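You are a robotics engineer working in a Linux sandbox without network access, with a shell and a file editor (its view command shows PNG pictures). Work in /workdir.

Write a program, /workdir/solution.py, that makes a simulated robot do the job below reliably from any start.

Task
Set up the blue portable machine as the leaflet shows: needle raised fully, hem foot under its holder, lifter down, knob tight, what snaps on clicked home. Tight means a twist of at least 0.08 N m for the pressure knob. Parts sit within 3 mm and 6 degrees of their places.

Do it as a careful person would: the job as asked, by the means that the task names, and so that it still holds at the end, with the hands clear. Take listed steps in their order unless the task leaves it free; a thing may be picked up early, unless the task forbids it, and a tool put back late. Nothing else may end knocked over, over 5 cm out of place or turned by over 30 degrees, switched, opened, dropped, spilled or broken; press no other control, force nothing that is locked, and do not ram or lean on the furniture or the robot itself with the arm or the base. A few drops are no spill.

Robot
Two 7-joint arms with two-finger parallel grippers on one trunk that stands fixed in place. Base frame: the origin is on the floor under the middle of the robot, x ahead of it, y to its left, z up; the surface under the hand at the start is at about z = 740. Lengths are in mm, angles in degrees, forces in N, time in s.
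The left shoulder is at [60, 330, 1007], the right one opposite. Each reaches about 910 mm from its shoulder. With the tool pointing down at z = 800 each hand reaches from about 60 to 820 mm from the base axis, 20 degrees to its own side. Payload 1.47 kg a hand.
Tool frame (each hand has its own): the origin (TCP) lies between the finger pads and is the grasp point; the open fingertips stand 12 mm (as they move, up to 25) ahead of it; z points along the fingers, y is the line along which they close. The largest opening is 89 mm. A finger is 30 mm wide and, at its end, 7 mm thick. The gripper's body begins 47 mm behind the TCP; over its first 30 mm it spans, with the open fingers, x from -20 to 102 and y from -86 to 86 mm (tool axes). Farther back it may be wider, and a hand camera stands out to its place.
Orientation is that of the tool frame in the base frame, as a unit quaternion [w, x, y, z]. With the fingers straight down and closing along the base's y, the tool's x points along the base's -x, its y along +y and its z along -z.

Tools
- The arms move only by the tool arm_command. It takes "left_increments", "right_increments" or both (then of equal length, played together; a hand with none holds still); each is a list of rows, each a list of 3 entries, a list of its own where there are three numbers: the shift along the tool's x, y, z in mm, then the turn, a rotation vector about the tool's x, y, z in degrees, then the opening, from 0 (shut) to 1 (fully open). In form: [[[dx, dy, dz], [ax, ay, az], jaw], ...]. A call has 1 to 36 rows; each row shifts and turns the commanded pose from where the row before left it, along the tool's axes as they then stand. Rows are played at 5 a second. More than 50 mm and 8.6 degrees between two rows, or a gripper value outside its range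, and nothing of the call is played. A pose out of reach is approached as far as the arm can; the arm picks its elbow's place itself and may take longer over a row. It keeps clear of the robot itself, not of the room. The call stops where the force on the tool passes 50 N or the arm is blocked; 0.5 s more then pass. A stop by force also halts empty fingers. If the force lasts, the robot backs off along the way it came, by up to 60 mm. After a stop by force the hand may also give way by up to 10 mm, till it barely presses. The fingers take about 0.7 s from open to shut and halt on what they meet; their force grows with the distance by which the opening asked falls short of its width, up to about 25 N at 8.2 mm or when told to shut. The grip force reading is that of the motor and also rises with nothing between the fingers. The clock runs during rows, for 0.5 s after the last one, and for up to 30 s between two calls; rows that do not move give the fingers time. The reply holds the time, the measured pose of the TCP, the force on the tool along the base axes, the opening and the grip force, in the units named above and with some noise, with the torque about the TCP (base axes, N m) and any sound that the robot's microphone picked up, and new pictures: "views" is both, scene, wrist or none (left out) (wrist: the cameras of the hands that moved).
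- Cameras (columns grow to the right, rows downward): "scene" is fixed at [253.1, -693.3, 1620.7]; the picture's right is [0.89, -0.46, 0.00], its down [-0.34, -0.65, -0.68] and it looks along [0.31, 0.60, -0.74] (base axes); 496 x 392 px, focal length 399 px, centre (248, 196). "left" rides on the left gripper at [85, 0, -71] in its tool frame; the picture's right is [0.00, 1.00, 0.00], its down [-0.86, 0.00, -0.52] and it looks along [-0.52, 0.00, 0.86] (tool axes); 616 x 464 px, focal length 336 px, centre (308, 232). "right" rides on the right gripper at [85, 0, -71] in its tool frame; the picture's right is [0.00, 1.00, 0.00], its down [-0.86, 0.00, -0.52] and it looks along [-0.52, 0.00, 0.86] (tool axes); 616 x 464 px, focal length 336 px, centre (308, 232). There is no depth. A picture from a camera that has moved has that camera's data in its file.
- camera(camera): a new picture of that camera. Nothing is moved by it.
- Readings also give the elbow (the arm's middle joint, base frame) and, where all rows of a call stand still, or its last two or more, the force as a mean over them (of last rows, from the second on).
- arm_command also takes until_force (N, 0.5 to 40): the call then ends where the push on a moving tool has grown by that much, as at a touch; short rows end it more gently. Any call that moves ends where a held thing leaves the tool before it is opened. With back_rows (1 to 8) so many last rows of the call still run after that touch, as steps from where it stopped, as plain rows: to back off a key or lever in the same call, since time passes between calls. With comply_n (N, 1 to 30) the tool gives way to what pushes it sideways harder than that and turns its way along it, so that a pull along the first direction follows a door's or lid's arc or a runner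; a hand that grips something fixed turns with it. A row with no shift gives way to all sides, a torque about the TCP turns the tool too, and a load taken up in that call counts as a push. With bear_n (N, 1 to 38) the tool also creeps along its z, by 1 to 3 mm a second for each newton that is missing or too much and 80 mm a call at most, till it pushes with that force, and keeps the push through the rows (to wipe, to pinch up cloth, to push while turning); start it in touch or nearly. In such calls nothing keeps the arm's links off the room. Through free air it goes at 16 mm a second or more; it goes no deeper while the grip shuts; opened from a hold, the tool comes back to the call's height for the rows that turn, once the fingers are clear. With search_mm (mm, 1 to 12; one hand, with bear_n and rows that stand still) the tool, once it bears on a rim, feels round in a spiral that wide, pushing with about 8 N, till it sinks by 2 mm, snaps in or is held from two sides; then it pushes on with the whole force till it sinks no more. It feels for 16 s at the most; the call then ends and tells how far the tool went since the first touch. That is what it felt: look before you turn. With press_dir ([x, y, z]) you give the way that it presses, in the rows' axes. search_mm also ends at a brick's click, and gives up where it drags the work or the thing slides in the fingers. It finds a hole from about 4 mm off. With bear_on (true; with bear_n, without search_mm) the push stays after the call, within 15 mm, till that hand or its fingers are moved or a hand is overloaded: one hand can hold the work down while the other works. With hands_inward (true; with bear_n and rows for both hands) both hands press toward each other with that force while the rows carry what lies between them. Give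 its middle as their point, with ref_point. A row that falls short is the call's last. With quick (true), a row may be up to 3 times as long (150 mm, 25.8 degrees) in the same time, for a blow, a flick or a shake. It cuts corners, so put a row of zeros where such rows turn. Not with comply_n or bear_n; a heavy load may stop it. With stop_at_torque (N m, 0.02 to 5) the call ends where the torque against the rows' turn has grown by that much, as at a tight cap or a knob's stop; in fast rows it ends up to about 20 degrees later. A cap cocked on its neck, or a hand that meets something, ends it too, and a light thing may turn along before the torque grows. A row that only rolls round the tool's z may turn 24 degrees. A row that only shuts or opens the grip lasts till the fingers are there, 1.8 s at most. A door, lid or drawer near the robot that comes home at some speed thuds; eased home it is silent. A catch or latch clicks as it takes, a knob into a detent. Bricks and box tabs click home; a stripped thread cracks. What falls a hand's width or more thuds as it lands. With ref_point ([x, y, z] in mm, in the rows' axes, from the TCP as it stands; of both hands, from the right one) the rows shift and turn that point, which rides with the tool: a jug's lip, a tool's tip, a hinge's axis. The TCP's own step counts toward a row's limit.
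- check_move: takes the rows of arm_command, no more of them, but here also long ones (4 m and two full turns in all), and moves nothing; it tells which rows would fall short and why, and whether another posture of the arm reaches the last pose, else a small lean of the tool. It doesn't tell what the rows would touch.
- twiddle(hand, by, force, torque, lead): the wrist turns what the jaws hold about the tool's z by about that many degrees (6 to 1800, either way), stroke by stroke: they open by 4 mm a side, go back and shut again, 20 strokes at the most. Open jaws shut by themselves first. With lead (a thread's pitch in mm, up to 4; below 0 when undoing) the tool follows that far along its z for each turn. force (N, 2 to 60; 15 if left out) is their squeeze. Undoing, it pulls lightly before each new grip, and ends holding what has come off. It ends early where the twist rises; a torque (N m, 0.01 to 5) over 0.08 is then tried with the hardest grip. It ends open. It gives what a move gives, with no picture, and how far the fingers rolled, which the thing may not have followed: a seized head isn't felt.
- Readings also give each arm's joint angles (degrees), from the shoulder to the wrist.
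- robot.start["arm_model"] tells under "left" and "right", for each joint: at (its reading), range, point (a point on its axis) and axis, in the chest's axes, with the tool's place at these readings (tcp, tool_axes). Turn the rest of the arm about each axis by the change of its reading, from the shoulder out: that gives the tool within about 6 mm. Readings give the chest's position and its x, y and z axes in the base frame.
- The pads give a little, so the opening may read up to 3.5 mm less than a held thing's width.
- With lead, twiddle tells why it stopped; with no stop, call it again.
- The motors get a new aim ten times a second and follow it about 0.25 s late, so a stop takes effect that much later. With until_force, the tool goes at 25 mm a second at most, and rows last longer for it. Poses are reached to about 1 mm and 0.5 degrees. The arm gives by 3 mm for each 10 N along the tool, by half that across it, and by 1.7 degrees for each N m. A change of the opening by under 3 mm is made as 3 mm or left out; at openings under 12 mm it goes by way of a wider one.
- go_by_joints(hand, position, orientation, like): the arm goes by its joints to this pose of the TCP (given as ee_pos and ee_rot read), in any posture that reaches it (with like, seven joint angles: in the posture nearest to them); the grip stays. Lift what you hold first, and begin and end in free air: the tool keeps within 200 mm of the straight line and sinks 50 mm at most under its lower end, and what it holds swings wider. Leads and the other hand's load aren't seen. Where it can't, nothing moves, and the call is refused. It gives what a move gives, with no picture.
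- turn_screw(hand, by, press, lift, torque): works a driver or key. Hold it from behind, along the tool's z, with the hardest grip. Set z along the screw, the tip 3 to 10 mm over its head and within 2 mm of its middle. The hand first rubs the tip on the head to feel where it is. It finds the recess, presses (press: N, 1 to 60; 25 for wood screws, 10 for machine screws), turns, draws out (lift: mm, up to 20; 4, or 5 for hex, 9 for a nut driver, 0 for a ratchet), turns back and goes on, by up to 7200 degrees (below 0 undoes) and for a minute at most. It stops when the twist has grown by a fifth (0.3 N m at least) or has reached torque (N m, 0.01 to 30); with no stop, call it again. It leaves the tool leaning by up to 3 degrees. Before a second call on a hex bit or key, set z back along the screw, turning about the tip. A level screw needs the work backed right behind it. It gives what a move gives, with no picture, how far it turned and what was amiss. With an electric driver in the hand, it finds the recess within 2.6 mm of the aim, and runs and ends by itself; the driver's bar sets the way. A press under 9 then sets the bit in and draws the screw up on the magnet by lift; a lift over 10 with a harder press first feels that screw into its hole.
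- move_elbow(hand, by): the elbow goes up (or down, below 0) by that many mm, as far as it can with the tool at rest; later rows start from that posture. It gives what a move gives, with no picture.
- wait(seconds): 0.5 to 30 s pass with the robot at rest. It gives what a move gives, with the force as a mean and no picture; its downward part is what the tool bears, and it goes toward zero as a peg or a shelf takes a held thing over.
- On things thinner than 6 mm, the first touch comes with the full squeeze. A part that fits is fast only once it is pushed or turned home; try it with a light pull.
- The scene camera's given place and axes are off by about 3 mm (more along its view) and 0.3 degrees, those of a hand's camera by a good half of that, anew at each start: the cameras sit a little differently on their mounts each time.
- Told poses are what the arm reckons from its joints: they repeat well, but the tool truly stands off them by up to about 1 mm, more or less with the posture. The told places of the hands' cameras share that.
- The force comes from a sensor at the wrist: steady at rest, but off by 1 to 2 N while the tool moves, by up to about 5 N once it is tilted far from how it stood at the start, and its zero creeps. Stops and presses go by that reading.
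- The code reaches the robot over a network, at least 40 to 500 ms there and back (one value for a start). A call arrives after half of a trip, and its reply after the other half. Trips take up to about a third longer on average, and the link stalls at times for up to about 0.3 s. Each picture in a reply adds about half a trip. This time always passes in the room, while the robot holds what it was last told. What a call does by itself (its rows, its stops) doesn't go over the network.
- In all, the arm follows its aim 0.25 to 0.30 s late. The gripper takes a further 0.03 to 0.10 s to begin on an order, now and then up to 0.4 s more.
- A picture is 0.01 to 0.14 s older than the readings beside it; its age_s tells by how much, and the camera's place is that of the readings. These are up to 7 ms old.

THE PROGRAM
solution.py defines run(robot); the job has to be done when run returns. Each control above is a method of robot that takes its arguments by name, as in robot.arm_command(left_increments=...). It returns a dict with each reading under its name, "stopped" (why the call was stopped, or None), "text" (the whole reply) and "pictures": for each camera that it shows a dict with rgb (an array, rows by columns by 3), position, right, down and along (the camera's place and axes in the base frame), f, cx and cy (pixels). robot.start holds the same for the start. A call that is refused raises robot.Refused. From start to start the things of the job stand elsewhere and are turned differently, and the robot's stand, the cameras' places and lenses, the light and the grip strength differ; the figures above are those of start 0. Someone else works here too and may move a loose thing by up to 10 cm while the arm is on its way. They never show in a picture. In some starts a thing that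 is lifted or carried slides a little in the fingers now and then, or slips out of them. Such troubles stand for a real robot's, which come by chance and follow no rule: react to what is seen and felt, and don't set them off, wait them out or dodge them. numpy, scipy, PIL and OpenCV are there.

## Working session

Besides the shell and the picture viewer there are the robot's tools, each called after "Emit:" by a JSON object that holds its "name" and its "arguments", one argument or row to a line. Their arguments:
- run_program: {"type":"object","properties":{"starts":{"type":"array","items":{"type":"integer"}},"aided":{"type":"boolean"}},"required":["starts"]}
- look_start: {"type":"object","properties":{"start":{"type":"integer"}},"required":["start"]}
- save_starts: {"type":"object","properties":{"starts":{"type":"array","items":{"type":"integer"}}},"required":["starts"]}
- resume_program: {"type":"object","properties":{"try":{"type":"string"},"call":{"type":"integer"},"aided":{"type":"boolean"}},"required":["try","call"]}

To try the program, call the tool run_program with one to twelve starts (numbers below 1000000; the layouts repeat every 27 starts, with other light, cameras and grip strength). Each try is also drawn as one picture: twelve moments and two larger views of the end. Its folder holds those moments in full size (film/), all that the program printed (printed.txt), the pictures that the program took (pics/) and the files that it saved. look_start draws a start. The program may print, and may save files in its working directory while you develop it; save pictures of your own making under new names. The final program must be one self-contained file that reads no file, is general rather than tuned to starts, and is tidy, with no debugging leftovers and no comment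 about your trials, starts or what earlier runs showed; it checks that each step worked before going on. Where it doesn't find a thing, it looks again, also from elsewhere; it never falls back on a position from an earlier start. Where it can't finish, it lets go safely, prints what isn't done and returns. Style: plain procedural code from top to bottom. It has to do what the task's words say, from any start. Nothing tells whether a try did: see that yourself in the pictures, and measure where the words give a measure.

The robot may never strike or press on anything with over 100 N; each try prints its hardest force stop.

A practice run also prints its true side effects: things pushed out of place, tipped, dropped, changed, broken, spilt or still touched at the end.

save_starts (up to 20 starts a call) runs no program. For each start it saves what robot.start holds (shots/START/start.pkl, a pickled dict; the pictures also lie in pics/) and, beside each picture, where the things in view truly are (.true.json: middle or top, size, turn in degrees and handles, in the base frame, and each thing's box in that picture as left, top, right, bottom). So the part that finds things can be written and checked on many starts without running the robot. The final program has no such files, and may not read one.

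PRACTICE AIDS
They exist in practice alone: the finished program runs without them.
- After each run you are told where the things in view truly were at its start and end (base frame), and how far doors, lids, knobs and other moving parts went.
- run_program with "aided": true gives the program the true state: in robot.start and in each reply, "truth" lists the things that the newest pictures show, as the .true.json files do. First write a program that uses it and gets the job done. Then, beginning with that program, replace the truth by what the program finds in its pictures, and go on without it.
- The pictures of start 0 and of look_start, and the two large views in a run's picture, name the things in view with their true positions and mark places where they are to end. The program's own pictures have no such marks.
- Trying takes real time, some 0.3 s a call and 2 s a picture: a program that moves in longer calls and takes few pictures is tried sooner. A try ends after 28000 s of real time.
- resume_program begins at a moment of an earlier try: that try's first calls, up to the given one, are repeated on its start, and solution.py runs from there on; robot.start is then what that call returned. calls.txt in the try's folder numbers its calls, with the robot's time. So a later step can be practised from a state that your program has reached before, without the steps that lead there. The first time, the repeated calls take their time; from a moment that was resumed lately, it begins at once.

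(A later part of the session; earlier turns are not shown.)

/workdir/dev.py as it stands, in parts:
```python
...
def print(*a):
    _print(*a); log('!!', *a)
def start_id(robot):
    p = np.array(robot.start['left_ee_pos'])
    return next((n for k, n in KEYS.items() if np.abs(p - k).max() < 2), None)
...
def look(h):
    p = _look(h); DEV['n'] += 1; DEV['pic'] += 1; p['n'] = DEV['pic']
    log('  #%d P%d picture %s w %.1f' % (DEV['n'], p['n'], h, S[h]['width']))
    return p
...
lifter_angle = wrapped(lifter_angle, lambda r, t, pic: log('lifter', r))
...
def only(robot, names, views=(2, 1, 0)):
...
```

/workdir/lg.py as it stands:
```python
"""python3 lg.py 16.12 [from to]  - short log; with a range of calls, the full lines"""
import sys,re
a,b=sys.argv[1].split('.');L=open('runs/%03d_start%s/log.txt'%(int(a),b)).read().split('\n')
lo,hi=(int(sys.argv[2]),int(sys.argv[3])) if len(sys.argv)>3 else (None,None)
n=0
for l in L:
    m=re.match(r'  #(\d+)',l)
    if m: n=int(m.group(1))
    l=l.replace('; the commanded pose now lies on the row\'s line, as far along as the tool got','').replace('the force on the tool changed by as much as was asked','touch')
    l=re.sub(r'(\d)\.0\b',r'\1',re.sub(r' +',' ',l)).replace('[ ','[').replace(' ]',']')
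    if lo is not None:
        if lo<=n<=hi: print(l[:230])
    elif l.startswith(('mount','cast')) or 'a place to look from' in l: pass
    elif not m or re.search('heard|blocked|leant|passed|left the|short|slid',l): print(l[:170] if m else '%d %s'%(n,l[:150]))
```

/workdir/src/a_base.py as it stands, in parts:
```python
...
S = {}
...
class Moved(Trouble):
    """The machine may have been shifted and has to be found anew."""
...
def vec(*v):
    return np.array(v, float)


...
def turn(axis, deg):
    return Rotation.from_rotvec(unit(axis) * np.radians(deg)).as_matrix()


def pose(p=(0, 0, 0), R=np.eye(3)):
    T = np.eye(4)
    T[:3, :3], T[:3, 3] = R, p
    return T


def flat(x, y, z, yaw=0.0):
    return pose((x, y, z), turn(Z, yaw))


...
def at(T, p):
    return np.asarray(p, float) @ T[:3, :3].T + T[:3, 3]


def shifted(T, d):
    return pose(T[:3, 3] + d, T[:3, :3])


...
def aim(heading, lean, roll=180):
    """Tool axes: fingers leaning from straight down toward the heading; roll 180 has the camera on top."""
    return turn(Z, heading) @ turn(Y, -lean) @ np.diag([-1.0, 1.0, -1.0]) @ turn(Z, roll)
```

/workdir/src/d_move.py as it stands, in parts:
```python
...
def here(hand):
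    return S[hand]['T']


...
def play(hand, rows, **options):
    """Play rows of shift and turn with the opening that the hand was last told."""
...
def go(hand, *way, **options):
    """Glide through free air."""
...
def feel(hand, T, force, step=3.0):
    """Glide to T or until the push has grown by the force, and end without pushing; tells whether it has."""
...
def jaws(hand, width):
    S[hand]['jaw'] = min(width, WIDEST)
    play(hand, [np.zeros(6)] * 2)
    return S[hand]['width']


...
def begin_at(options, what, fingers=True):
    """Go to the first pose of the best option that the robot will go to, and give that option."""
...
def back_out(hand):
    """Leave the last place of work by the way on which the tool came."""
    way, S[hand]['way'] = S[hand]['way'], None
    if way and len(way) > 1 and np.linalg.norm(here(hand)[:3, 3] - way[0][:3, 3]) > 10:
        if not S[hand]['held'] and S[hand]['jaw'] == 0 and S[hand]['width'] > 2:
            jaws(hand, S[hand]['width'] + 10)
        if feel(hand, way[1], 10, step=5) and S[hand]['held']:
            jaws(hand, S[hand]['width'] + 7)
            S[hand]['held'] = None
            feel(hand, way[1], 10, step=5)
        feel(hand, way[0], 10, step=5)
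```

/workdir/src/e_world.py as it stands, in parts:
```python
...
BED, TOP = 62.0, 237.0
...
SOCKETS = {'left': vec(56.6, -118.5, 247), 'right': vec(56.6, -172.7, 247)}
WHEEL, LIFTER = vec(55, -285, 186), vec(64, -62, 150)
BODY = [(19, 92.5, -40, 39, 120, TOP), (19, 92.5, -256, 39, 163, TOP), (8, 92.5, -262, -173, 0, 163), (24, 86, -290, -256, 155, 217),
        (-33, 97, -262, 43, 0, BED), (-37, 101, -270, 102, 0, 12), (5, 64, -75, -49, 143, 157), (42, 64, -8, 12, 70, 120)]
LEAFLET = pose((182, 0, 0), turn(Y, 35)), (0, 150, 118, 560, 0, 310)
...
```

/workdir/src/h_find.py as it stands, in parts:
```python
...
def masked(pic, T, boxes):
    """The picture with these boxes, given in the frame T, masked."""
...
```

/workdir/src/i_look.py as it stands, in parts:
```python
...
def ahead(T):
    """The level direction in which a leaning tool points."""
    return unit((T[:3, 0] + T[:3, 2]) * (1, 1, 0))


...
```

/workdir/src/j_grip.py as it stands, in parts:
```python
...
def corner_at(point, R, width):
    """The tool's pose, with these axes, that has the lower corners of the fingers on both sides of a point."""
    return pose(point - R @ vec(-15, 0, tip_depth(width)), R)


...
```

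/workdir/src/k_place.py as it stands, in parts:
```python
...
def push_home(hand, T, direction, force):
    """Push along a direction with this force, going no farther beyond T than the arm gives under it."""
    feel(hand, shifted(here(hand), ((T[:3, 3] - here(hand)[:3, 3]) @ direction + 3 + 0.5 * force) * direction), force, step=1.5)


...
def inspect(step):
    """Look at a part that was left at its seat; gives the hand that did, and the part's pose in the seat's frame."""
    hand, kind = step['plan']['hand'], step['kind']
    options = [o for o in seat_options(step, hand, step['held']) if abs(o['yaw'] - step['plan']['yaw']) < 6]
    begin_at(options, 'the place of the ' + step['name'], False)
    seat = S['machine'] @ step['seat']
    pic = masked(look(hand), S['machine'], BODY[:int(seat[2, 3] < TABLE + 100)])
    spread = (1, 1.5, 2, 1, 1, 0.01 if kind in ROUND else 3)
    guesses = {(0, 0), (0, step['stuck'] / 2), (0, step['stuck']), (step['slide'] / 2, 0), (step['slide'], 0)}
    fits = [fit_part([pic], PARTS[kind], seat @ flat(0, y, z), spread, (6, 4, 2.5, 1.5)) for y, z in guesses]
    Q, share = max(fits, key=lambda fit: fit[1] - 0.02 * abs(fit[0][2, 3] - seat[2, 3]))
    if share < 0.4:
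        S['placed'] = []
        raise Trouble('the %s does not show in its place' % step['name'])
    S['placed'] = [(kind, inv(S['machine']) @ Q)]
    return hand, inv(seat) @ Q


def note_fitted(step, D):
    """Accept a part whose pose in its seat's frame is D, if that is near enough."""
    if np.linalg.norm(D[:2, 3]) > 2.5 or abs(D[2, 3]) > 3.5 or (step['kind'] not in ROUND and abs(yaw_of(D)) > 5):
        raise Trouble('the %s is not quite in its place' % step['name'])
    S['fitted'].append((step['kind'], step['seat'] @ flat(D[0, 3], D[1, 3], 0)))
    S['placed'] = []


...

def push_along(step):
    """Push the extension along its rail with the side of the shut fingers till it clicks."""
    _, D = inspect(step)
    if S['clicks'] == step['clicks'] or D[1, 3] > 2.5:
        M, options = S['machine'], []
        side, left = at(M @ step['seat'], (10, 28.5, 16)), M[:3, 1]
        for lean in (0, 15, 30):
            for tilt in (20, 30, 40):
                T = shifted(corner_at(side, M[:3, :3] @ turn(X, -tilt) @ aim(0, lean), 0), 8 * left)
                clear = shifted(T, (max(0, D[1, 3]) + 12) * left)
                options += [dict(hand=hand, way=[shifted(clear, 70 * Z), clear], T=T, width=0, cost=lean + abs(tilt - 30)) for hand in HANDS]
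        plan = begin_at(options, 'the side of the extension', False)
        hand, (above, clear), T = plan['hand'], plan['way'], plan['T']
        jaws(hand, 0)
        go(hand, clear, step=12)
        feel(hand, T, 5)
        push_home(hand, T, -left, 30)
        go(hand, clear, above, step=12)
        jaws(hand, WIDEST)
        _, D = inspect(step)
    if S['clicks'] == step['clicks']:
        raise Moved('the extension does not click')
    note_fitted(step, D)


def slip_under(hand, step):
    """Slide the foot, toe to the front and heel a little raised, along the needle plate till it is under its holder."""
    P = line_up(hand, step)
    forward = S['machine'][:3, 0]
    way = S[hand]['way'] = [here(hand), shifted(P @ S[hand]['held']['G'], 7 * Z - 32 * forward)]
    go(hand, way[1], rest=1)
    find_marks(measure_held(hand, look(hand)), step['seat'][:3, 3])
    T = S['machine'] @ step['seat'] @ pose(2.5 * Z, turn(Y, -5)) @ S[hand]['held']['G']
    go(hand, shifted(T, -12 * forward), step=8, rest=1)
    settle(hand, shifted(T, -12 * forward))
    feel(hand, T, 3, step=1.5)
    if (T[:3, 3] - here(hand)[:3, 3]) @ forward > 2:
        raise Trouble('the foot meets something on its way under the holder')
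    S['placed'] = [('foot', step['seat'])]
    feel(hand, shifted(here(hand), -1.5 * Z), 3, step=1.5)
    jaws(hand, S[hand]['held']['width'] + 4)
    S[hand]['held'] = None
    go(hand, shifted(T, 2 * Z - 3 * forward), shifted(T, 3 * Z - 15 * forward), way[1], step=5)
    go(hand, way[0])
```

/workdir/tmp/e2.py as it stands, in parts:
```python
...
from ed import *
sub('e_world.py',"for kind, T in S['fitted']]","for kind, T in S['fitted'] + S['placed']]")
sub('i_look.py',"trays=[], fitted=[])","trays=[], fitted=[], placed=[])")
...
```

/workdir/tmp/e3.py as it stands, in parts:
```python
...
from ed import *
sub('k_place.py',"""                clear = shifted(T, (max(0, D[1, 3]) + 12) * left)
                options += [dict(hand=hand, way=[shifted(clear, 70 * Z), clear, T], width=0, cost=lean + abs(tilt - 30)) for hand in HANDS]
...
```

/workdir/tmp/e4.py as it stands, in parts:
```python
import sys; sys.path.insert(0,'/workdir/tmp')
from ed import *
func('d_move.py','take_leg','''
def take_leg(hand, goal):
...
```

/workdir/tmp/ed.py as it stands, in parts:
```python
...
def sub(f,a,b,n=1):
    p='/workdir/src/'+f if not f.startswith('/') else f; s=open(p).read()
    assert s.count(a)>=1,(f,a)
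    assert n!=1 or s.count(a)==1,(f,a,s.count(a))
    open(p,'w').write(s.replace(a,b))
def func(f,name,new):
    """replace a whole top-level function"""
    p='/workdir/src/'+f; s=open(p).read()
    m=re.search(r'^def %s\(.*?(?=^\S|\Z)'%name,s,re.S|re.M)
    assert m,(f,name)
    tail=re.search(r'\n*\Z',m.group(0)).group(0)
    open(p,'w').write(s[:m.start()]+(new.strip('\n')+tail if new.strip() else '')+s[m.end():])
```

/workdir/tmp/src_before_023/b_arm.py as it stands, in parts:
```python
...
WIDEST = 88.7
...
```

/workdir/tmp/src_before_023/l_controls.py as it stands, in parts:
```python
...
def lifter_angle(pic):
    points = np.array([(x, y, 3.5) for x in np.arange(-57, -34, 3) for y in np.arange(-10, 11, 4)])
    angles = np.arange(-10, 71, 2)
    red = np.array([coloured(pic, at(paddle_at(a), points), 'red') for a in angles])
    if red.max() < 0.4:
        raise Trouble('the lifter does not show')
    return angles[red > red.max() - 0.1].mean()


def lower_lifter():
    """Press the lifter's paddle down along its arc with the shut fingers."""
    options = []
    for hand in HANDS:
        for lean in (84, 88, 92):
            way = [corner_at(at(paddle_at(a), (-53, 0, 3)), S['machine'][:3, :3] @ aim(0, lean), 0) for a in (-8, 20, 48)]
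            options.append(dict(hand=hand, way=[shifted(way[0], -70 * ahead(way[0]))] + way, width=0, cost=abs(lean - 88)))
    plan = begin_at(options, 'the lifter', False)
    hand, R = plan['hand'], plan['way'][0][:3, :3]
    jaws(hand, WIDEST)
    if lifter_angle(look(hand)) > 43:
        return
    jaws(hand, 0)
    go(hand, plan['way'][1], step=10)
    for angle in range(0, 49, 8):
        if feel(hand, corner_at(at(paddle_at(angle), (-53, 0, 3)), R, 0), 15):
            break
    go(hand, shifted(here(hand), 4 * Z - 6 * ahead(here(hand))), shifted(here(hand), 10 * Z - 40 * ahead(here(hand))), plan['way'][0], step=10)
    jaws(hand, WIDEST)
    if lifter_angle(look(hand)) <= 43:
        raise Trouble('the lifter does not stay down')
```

```bash
cd /workdir; cat > tmp/e5.py <<'EOF'
import sys; sys.path.insert(0,'/workdir/tmp')
from ed import *
func('k_place.py','push_along','''
def hold_down(hand):
    """Bear on the machine's top with the shut fingers, and stay there."""
    top = at(S['machine'], (56, -65, TOP))
    ways = [[corner_at(top + (up, 0, 0)[2::-1] - 12 * ahead(pose(R=aim(heading, 15))), aim(heading, lean), 0) for up in (50, 0)]
            for heading in (0, 25, 50) for lean in (10, 25, 40)]
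    way = begin_at([dict(hand=hand, way=way, width=0, cost=0) for way in ways], "the machine's top", False)['way']
    jaws(hand, 0)
    if not feel(hand, shifted(way[1], -5 * Z), 6, step=5):
        raise Moved("the machine's top is not under the fingers")
    play(hand, [np.zeros(6)] * 8, bear_n=25, bear_on=True, press_dir=(-Z @ here(hand)[:3, :3]).tolist())
    S[hand]['rest'] = S[hand]['joints']


def push_along(step):
    """Push the extension along its rail with the side of the left fingers till it clicks, the right hand holding the machine."""
    _, D = inspect(step)
    if S['clicks'] == step['clicks'] or D[1, 3] > 2.5:
        M, options = S['machine'], []
        side, left = at(M @ step['seat'], (10, 28.5, 16)), M[:3, 1]
        for lean in (0, 15, 30):
            for tilt in (20, 30, 40):
                T = shifted(corner_at(side, M[:3, :3] @ turn(X, -tilt) @ aim(0, lean), 0), 8 * left)
                clear = shifted(T, (max(0, D[1, 3]) + 12) * left)
                options.append(dict(hand='left', way=[shifted(clear, 70 * Z), clear], T=T, width=0, cost=lean + abs(tilt - 30)))
        hold_down('right')
        plan = begin_at(options, 'the side of the extension', False)
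        jaws('left', 0)
        go('left', plan['way'][1], step=12)
        feel('left', plan['T'], 5)
        push_home('left', plan['T'], -left, 36)
        go('left', *plan['way'][::-1], step=12)
        back_out('right')
        _, D = inspect(step)
    if S['clicks'] == step['clicks']:
        raise Moved('the extension does not click')
    note_fitted(step, D)
''')
sub('k_place.py',"""    ways = [[corner_at(top + (up, 0, 0)[2::-1] - 12 * ahead(pose(R=aim(heading, 15))), aim(heading, lean), 0) for up in (50, 0)]
            for heading in (0, 25, 50) for lean in (10, 25, 40)]
""","""    ways = [[corner_at(top + up * Z, aim(heading, lean), 0) for up in (50, 0)] for heading in (0, 25, 50) for lean in (10, 25, 40)]
""")
sub('d_move.py',"""    way, S[hand]['way'] = S[hand]['way'], None
""","""    way = S[hand]['way']
    S[hand].update(way=None, rest=S[hand]['home'])
""")
sub('e_world.py',"(5, 64, -75, -49, 143, 157)","(-17, 64, -76, -52, 145, 155)")
sub('e_world.py',"vec(64, -62, 150)","vec(64, -64, 150)")
sub('l_controls.py',"np.arange(-57, -34, 3) for y in np.arange(-10, 11, 4)","np.arange(-78, -57, 3) for y in np.arange(-8, 9, 4)")
sub('l_controls.py',"(-53, 0, 3)","(-60, 0, 3)",2)
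sub('k_place.py',"""    seat = S['machine'] @ step['seat']
    pic = masked(look(hand)""","""    seat = S['machine'] @ step['seat']
    if S[hand]['jaw'] < step['held']['width']:
        jaws(hand, WIDEST)
    pic = masked(look(hand)""")
EOF
python3 tmp/e5.py; python3 - <<'EOF'
from dv import *
S['machine']=flat(593.2,34.5,740.1,-.14)
print([lifter_angle(pic('28.7',k)) for k in (19,20,21)])
EOF
cat > x4.py <<'EOF'
TRIES = 2
def run(robot):
    n = start_id(robot)
    only(robot, ['bed extension'], (2,))
EOF
python3 build.py dev.py x4.py
```

```text
[np.float64(1.0), np.float64(50.625), np.float64(50.625)]
```

Emit:
{"name": "run_program", "arguments": {
  "starts": [6,15]
}}

```text
start 6: the program ran to its end; ended at 181 s after 104 calls; force stops 0; side effects: none; picture: runs/029_start6/film.png
truly, at the start (base frame, mm): bobbin case middle [564.0, 325.0, 750.0], turned -82.0 degrees; wound bobbin middle [564.0, 255.0, 750.0], turned -82.0 degrees; bed extension middle [426.0, -125.0, 765.0], turned 164.0 degrees; rolled hem foot middle [489.0, 316.0, 758.0], turned -82.0 degrees; spool felt middle [442.0, -397.0, 754.0], turned -70.0 degrees; cotton reel middle [559.0, -353.0, 765.0], turned -70.0 degrees; spool felt middle [465.0, -458.0, 754.0], turned -70.0 degrees; cotton reel middle [582.0, -414.0, 765.0], turned -70.0 degrees; hook cover middle [421.0, 35.0, 746.0], turned 2.0 degrees; unwound bobbin middle [504.0, 246.0, 750.0], turned -82.0 degrees; pressure knob middle [618.0, 245.0, 752.0], turned -82.0 degrees; spool post middle [616.0, -332.0, 784.0], turned -70.0 degrees; spool cap middle [500.0, -375.0, 751.0], turned -70.0 degrees; spool post middle [633.0, -379.0, 784.0], turned -70.0 degrees; spool cap middle [523.0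, -436.0, 751.0], turned -70.0 degrees; foot lifter middle [611.0, -27.0, 890.0], turned to 0.1 degrees (shut 0.0, open 50.0)
truly, at the end (base frame, mm): bobbin case middle [564.0, 325.0, 750.0], turned -82.0 degrees; wound bobbin middle [564.0, 255.0, 750.0], turned -82.0 degrees; bed extension middle [626.0, 106.0, 777.0], turned -90.0 degrees; spool felt middle [442.0, -397.0, 754.0], turned -70.0 degrees; cotton reel middle [559.0, -353.0, 765.0], turned -70.0 degrees; spool felt middle [465.0, -458.0, 754.0], turned -70.0 degrees; cotton reel middle [582.0, -414.0, 765.0], turned -70.0 degrees; hook cover middle [421.0, 35.0, 746.0], turned 2.0 degrees; unwound bobbin middle [504.0, 246.0, 750.0], turned -82.0 degrees; pressure knob middle [618.0, 245.0, 752.0], turned -82.0 degrees; spool post middle [616.0, -332.0, 784.0], turned -70.0 degrees; spool cap middle [500.0, -375.0, 751.0], turned -70.0 degrees; spool post middle [633.0, -379.0, 784.0], turned -70.0 degrees; spool cap middle [523.0, -436.0, 751.0], turned -70.0 degrees; balance wheel middle [648.0, -239.0, 926.0], turned to -0.0 degrees (shut 0.0, open 200.0); spool parts tray middle [542.0, -408.0, 748.0], turned -70.0 degrees
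truly, parts that move: foot lifter turns from 0 (shut) to 50 (open) degrees: 0.1 at the start, 0.1 to 0.3 on the way, 0.3 at the end; balance wheel turns from 0 (shut) to 200 (open) degrees: -0 at the start, -0 to -0 on the way, -0 at the end; needle rod slides from -1 (shut) to 21 (open) mm: -0 at the start, -0 to -0 on the way, -0 at the end; foot holder slides from 0 (shut) to 9 (open) mm: 0 at the start, 0 to 0 on the way, 0 at the end
Trying again: the extension does not click
Not done: bed extension the extension does not click

start 15: the program ran to its end; ended at 199 s after 110 calls; force stops 0; side effects: none; picture: runs/029_start15/film.png
truly, at the start (base frame, mm): bobbin case middle [512.0, 460.0, 750.0], turned -79.0 degrees; wound bobbin middle [515.0, 389.0, 750.0], turned -79.0 degrees; bed extension middle [443.0, 189.0, 765.0], turned 142.0 degrees; rolled hem foot middle [438.0, 447.0, 758.0], turned -79.0 degrees; spool felt middle [477.0, -171.0, 754.0], turned -82.0 degrees; cotton reel middle [601.0, -155.0, 765.0], turned -82.0 degrees; spool felt middle [485.0, -236.0, 754.0], turned -82.0 degrees; cotton reel middle [609.0, -219.0, 765.0], turned -82.0 degrees; hook cover middle [637.0, 476.0, 757.0], turned -161.0 degrees; unwound bobbin middle [456.0, 378.0, 750.0], turned -79.0 degrees; pressure knob middle [570.0, 382.0, 752.0], turned -79.0 degrees; spool post middle [660.0, -147.0, 784.0], turned -82.0 degrees; spool cap middle [538.0, -163.0, 751.0], turned -82.0 degrees; spool post middle [667.0, -196.0, 784.0], turned -82.0 degrees; spool cap middle [547.0, -228.0, 751.0], turned -82.0 degrees; balance wheel middle [648.0, -89.0, 926.0], turned to -0.0 degrees (shut 0.0, open 200.0)
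truly, at the end (base frame, mm): bobbin case middle [512.0, 460.0, 750.0], turned -79.0 degrees; wound bobbin middle [515.0, 389.0, 750.0], turned -79.0 degrees; bed extension middle [627.0, 256.0, 777.0], turned -90.0 degrees; rolled hem foot middle [438.0, 447.0, 758.0], turned -79.0 degrees; spool felt middle [477.0, -171.0, 754.0], turned -82.0 degrees; cotton reel middle [601.0, -155.0, 765.0], turned -82.0 degrees; spool felt middle [485.0, -236.0, 754.0], turned -82.0 degrees; cotton reel middle [609.0, -219.0, 765.0], turned -82.0 degrees; hook cover middle [637.0, 476.0, 757.0], turned -161.0 degrees; unwound bobbin middle [456.0, 378.0, 750.0], turned -79.0 degrees; pressure knob middle [570.0, 382.0, 752.0], turned -79.0 degrees; spool post middle [660.0, -147.0, 784.0], turned -82.0 degrees; spool cap middle [538.0, -163.0, 751.0], turned -82.0 degrees; spool post middle [667.0, -196.0, 784.0], turned -82.0 degrees; spool cap middle [547.0, -228.0, 751.0], turned -82.0 degrees; foot lifter middle [611.0, 124.0, 890.0], turned to 0.3 degrees (shut 0.0, open 50.0)
truly, parts that move: balance wheel turns from 0 (shut) to 200 (open) degrees: -0 at the start, -0 to -0 on the way, -0 at the end; foot lifter turns from 0 (shut) to 50 (open) degrees: 0.1 at the start, 0.1 to 0.3 on the way, 0.3 at the end; needle rod slides from -1 (shut) to 21 (open) mm: -0 at the start, -0 to -0 on the way, -0 at the end
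Trying again: the extension does not click
Not done: bed extension the extension does not click
```

```bash
cd /workdir; python3 lg.py 29.6 38 72; python3 lg.py 29.15 | grep -E "inspect|heard"; python3 lg.py 29.15 40 110 | grep -E "force=36|bear"; ls runs/001*/pics runs/002*/pics | head -30
```

```text
 #38 t66 r [604.4 123.3 829.9] F [0.1 -0.3 -1.] tz -0.05 w 57.1 
 #39 t67 r [604.2 123.3 830.1] F [0.2 -0.2 -0.8] tz -0.05 w 57.1 
 #40 P7 picture right w 57.1
held moved [0. -0. -0.1 0. 0. 0.] 0.83
 #41 t69 r [603.9 123.4 814.9] F [0.1 -0.1 -0.9] tz -0.04 w 57.1 
 #42 t70 r [603.9 123.4 815.1] F [0.2 0. -1.] tz -0.05 w 57.1 
 #43 t71 r [603.8 124.7 815.2] F [0.3 -0.1 -1.] tz -0.04 w 57.1 
 #44 t72 r [603.4 123.5 815.1] F [0.3 -0.3 -0.9] tz -0.04 w 57.1 
 height 10
 #45 t74 r [603.5 124.2 804.4] F [0.7 0.4 1.6] tz -0.05 w 57.1 until_force=6 
 height -0.7
 height -0.7
 #46 t76 r [603.1 123.9 802.4] F [0.2 -0.1 -0.3] tz -0.05 w 64.8 
 #47 t77 r [603.8 124.2 828.3] F [0.4 -0.4 -0.1] tz -0.04 w 64.8 
 #48 t79 r [533.7 123.8 865.2] F [0.2 -0.2 -0.1] tz -0.05 w 64.8 
begin_at the place of the bed extension 0.1s ('right', 'cost 70', 'head 0 lean 40', [50, 30, 0, 103, -61, 34, 98])
 #49 t80 r [533.8 123.9 865.] F [0.2 0. -0.2] tz -0.05 w 64.8 
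 #50 P8 picture right w 64.8
inspect [-0.8 17.5 -0.8 0.2 0.2 0.4] 0.43
 #51 t82 r [533.6 123.9 955.4] F [0.4 -0.2 0.1] tz -0.04 w 64.8 travel 
 #52 t83 r [571.7 -70.4 1095.7] F [0.2 0. -0.2] tz -0.02 w 64.8 
 #53 t85 r [652.3 -29.9 1056.3] F [0.2 0. 0.1] tz -0.04 w 64.8 
begin_at the machine's top 0.2s ('right', 'cost 7', 'head 0 lean 24', [28, 20, 3, 84, -17, 55, 38])
 #54 t86 r [652.6 -30.3 1055.3] F [0.4 0. -0.2] tz -0.03 w 0 
 #55 t90 r [652.4 -28.4 1006.5] F [-0.2 -0.2 0.4] tz -0.04 w 0 until_force=6 stopped in row 11 (right hand): touch
 #56 t92 r [652.4 -28.6 1006.4] F [-7.2 -4.4 24.7] tz -0.10 w 0 bear_n=25 bear_on=True 
 #57 t95 l [651.5 185. 859.2] F [-0.3 0.3 0.2] tz -0.02 w 88.8 travel 
begin_at the side of the extension 0.1s ('left', 'cost 9', 'head -26 lean 29', [6, 32, -2, 94, 37, 57, -18])
 #58 t96 l [651.7 185. 859.4] F [-0.1 0.7 -0.4] tz -0.00 w 0 
 #59 t98 l [651.3 184.4 789.1] F [-0.2 0.5 -0.2] tz -0.01 w 0 
 #60 t102 l [651.5 155.7 789.] F [-0.4 0.7 -0.2] tz -0.01 w 0 until_force=5 
 #61 t106 l [651.8 152.9 788.4] F [-8.9 21.4 3.5] tz 0.11 w 0 until_force=36 
 #62 t107 l [651.7 153.3 788.] F [0.4 1.6 0.1] tz -0.02 w 0 
 #63 t110 l [651.3 184.9 858.8] F [-0.2 0.7 -0.6] tz -0.00 w 0 
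 #64 t110 r [653.1 -28.2 1006.3] F [-3.7 -1.8 25.2] tz -0.05 w 0 until_force=10 
 #65 t113 r [651.4 -31.4 1030.3] F [0.3 0.1 -0.6] tz -0.04 w 0 until_force=10 
 #66 t115 r [651. -33.3 1006.3] F [0.4 0.3 1.7] tz -0.03 w 0 
 #67 t118 l [440.5 313.5 1129.6] F [-0.4 0.3 -0.4] tz -0.01 w 0 travel 
 #68 t120 r [570.3 -74.2 1046.9] F [0.3 0.1 -0.2] tz -0.03 w 0 travel 
 #69 t122 r [468.4 62.2 905.] F [0.2 0. -0.3] tz -0.04 w 0 
 #70 t123 r [534. 124. 864.5] F [0.1 -0.2 -0.6] tz -0.05 w 0 
begin_at the place of the bed extension 0.2s ('right', 'cost 73', 'head 0 lean 40', [48, 30, 2, 102, -61, 35, 98])
 #71 t125 r [533.8 123.8 864.8] F [0.2 -0.2 -0.2] tz -0.05 w 88.8 
 #72 t126 r [533.8 123.7 864.8] F [0.1 -0.2 -0.5] tz -0.05 w 88.8 
55 inspect [-0.3 17.2 -0.5 0.1 -0. 0.2] 0.52
77 inspect [0.1 -0. -0.5 0.4 -0.1 0.2] 0.94
85 inspect [1.4 -0.5 -0.3 0.7 0.1 0.] 0.95
108 inspect [0.9 0.1 0.5 0.8 -1.9 0.5] 0.80
 #60 t101 r [645.2 118.3 1006.] F [-7.3 -6.4 24.1] tz -0.08 w 0 bear_n=25 bear_on=True 
 #65 t114 l [651.6 303.7 789.] F [-4.5 18.8 1.1] tz 0.07 w 0 until_force=36 
 #90 t160 r [646. 117.6 1006.3] F [-8.5 -5.8 24.9] tz 0.05 w 0 bear_n=25 bear_on=True 
 #95 t173 l [650.1 303.7 790.3] F [-0.5 18.4 -1.3] tz 0.02 w 0 until_force=36 
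runs/002_start1/pics:
000_left.json
000_left.png
000_right.json
000_right.png
000_scene.json
000_scene.pngls: cannot access 'runs/001*/pics': No such file or directory
```

```bash
cd /workdir; ls -d runs/00*; ls runs/002_start1/pics runs/00[013]_*/pics | grep png | tr '\n' ' '; grep -n -i "leaflet" e1.py e2.py e3.py x1.py | head
```

```text
runs/002_start1
runs/003_start0
runs/004_start0
runs/005_start0
runs/006_start0
runs/007_start0
runs/008_start0
runs/009_start0
000_left.png 000_right.png 000_scene.png 000_left.png 000_right.png 000_scene.png 002_left.png 003_left.png 005_left.png 006_left.png 007_left.png 008_left.png 009_left.png 011_left.png 012_left.png 013_left.png 
```

```bash
cd /workdir; python3 - <<'EOF'
import cv2,glob,numpy as np
fs=sorted(glob.glob('runs/003_start0/pics/0*_left.png'))[1:]
ims=[cv2.putText(cv2.resize(cv2.imread(f),(308,232)),f[-12:-9],(3,20),0,.7,(0,0,255),2) for f in fs]
while len(ims)%5: ims.append(0*ims[0])
cv2.imwrite('tmp/o.png',np.vstack([np.hstack(ims[i:i+5]) for i in range(0,len(ims),5)]))
EOF
```

```text
(no output)
```

View /workdir/tmp/o.png

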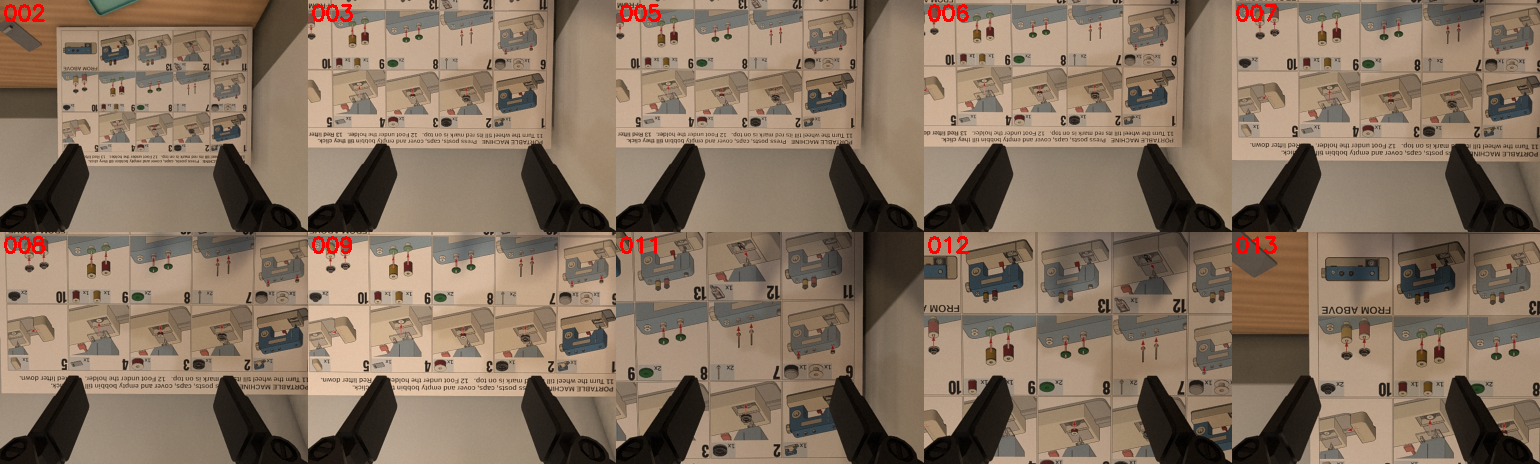

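```bash
cd /workdir; python3 - <<'EOF'
import cv2,numpy as np
a=cv2.imread('runs/003_start0/pics/005_left.png')[::-1,::-1]
b=cv2.imread('runs/003_start0/pics/009_left.png')[::-1,::-1]
A=cv2.resize(a[160:330,116:616],None,fx=3,fy=3,interpolation=cv2.INTER_CUBIC)
B=cv2.resize(b[130:340,116:616],None,fx=3,fy=3,interpolation=cv2.INTER_CUBIC)
cv2.imwrite('tmp/o.png',np.clip(np.vstack([A,B])*1.4,0,255).astype(np.uint8))
EOF
```

```text
(no output)
```

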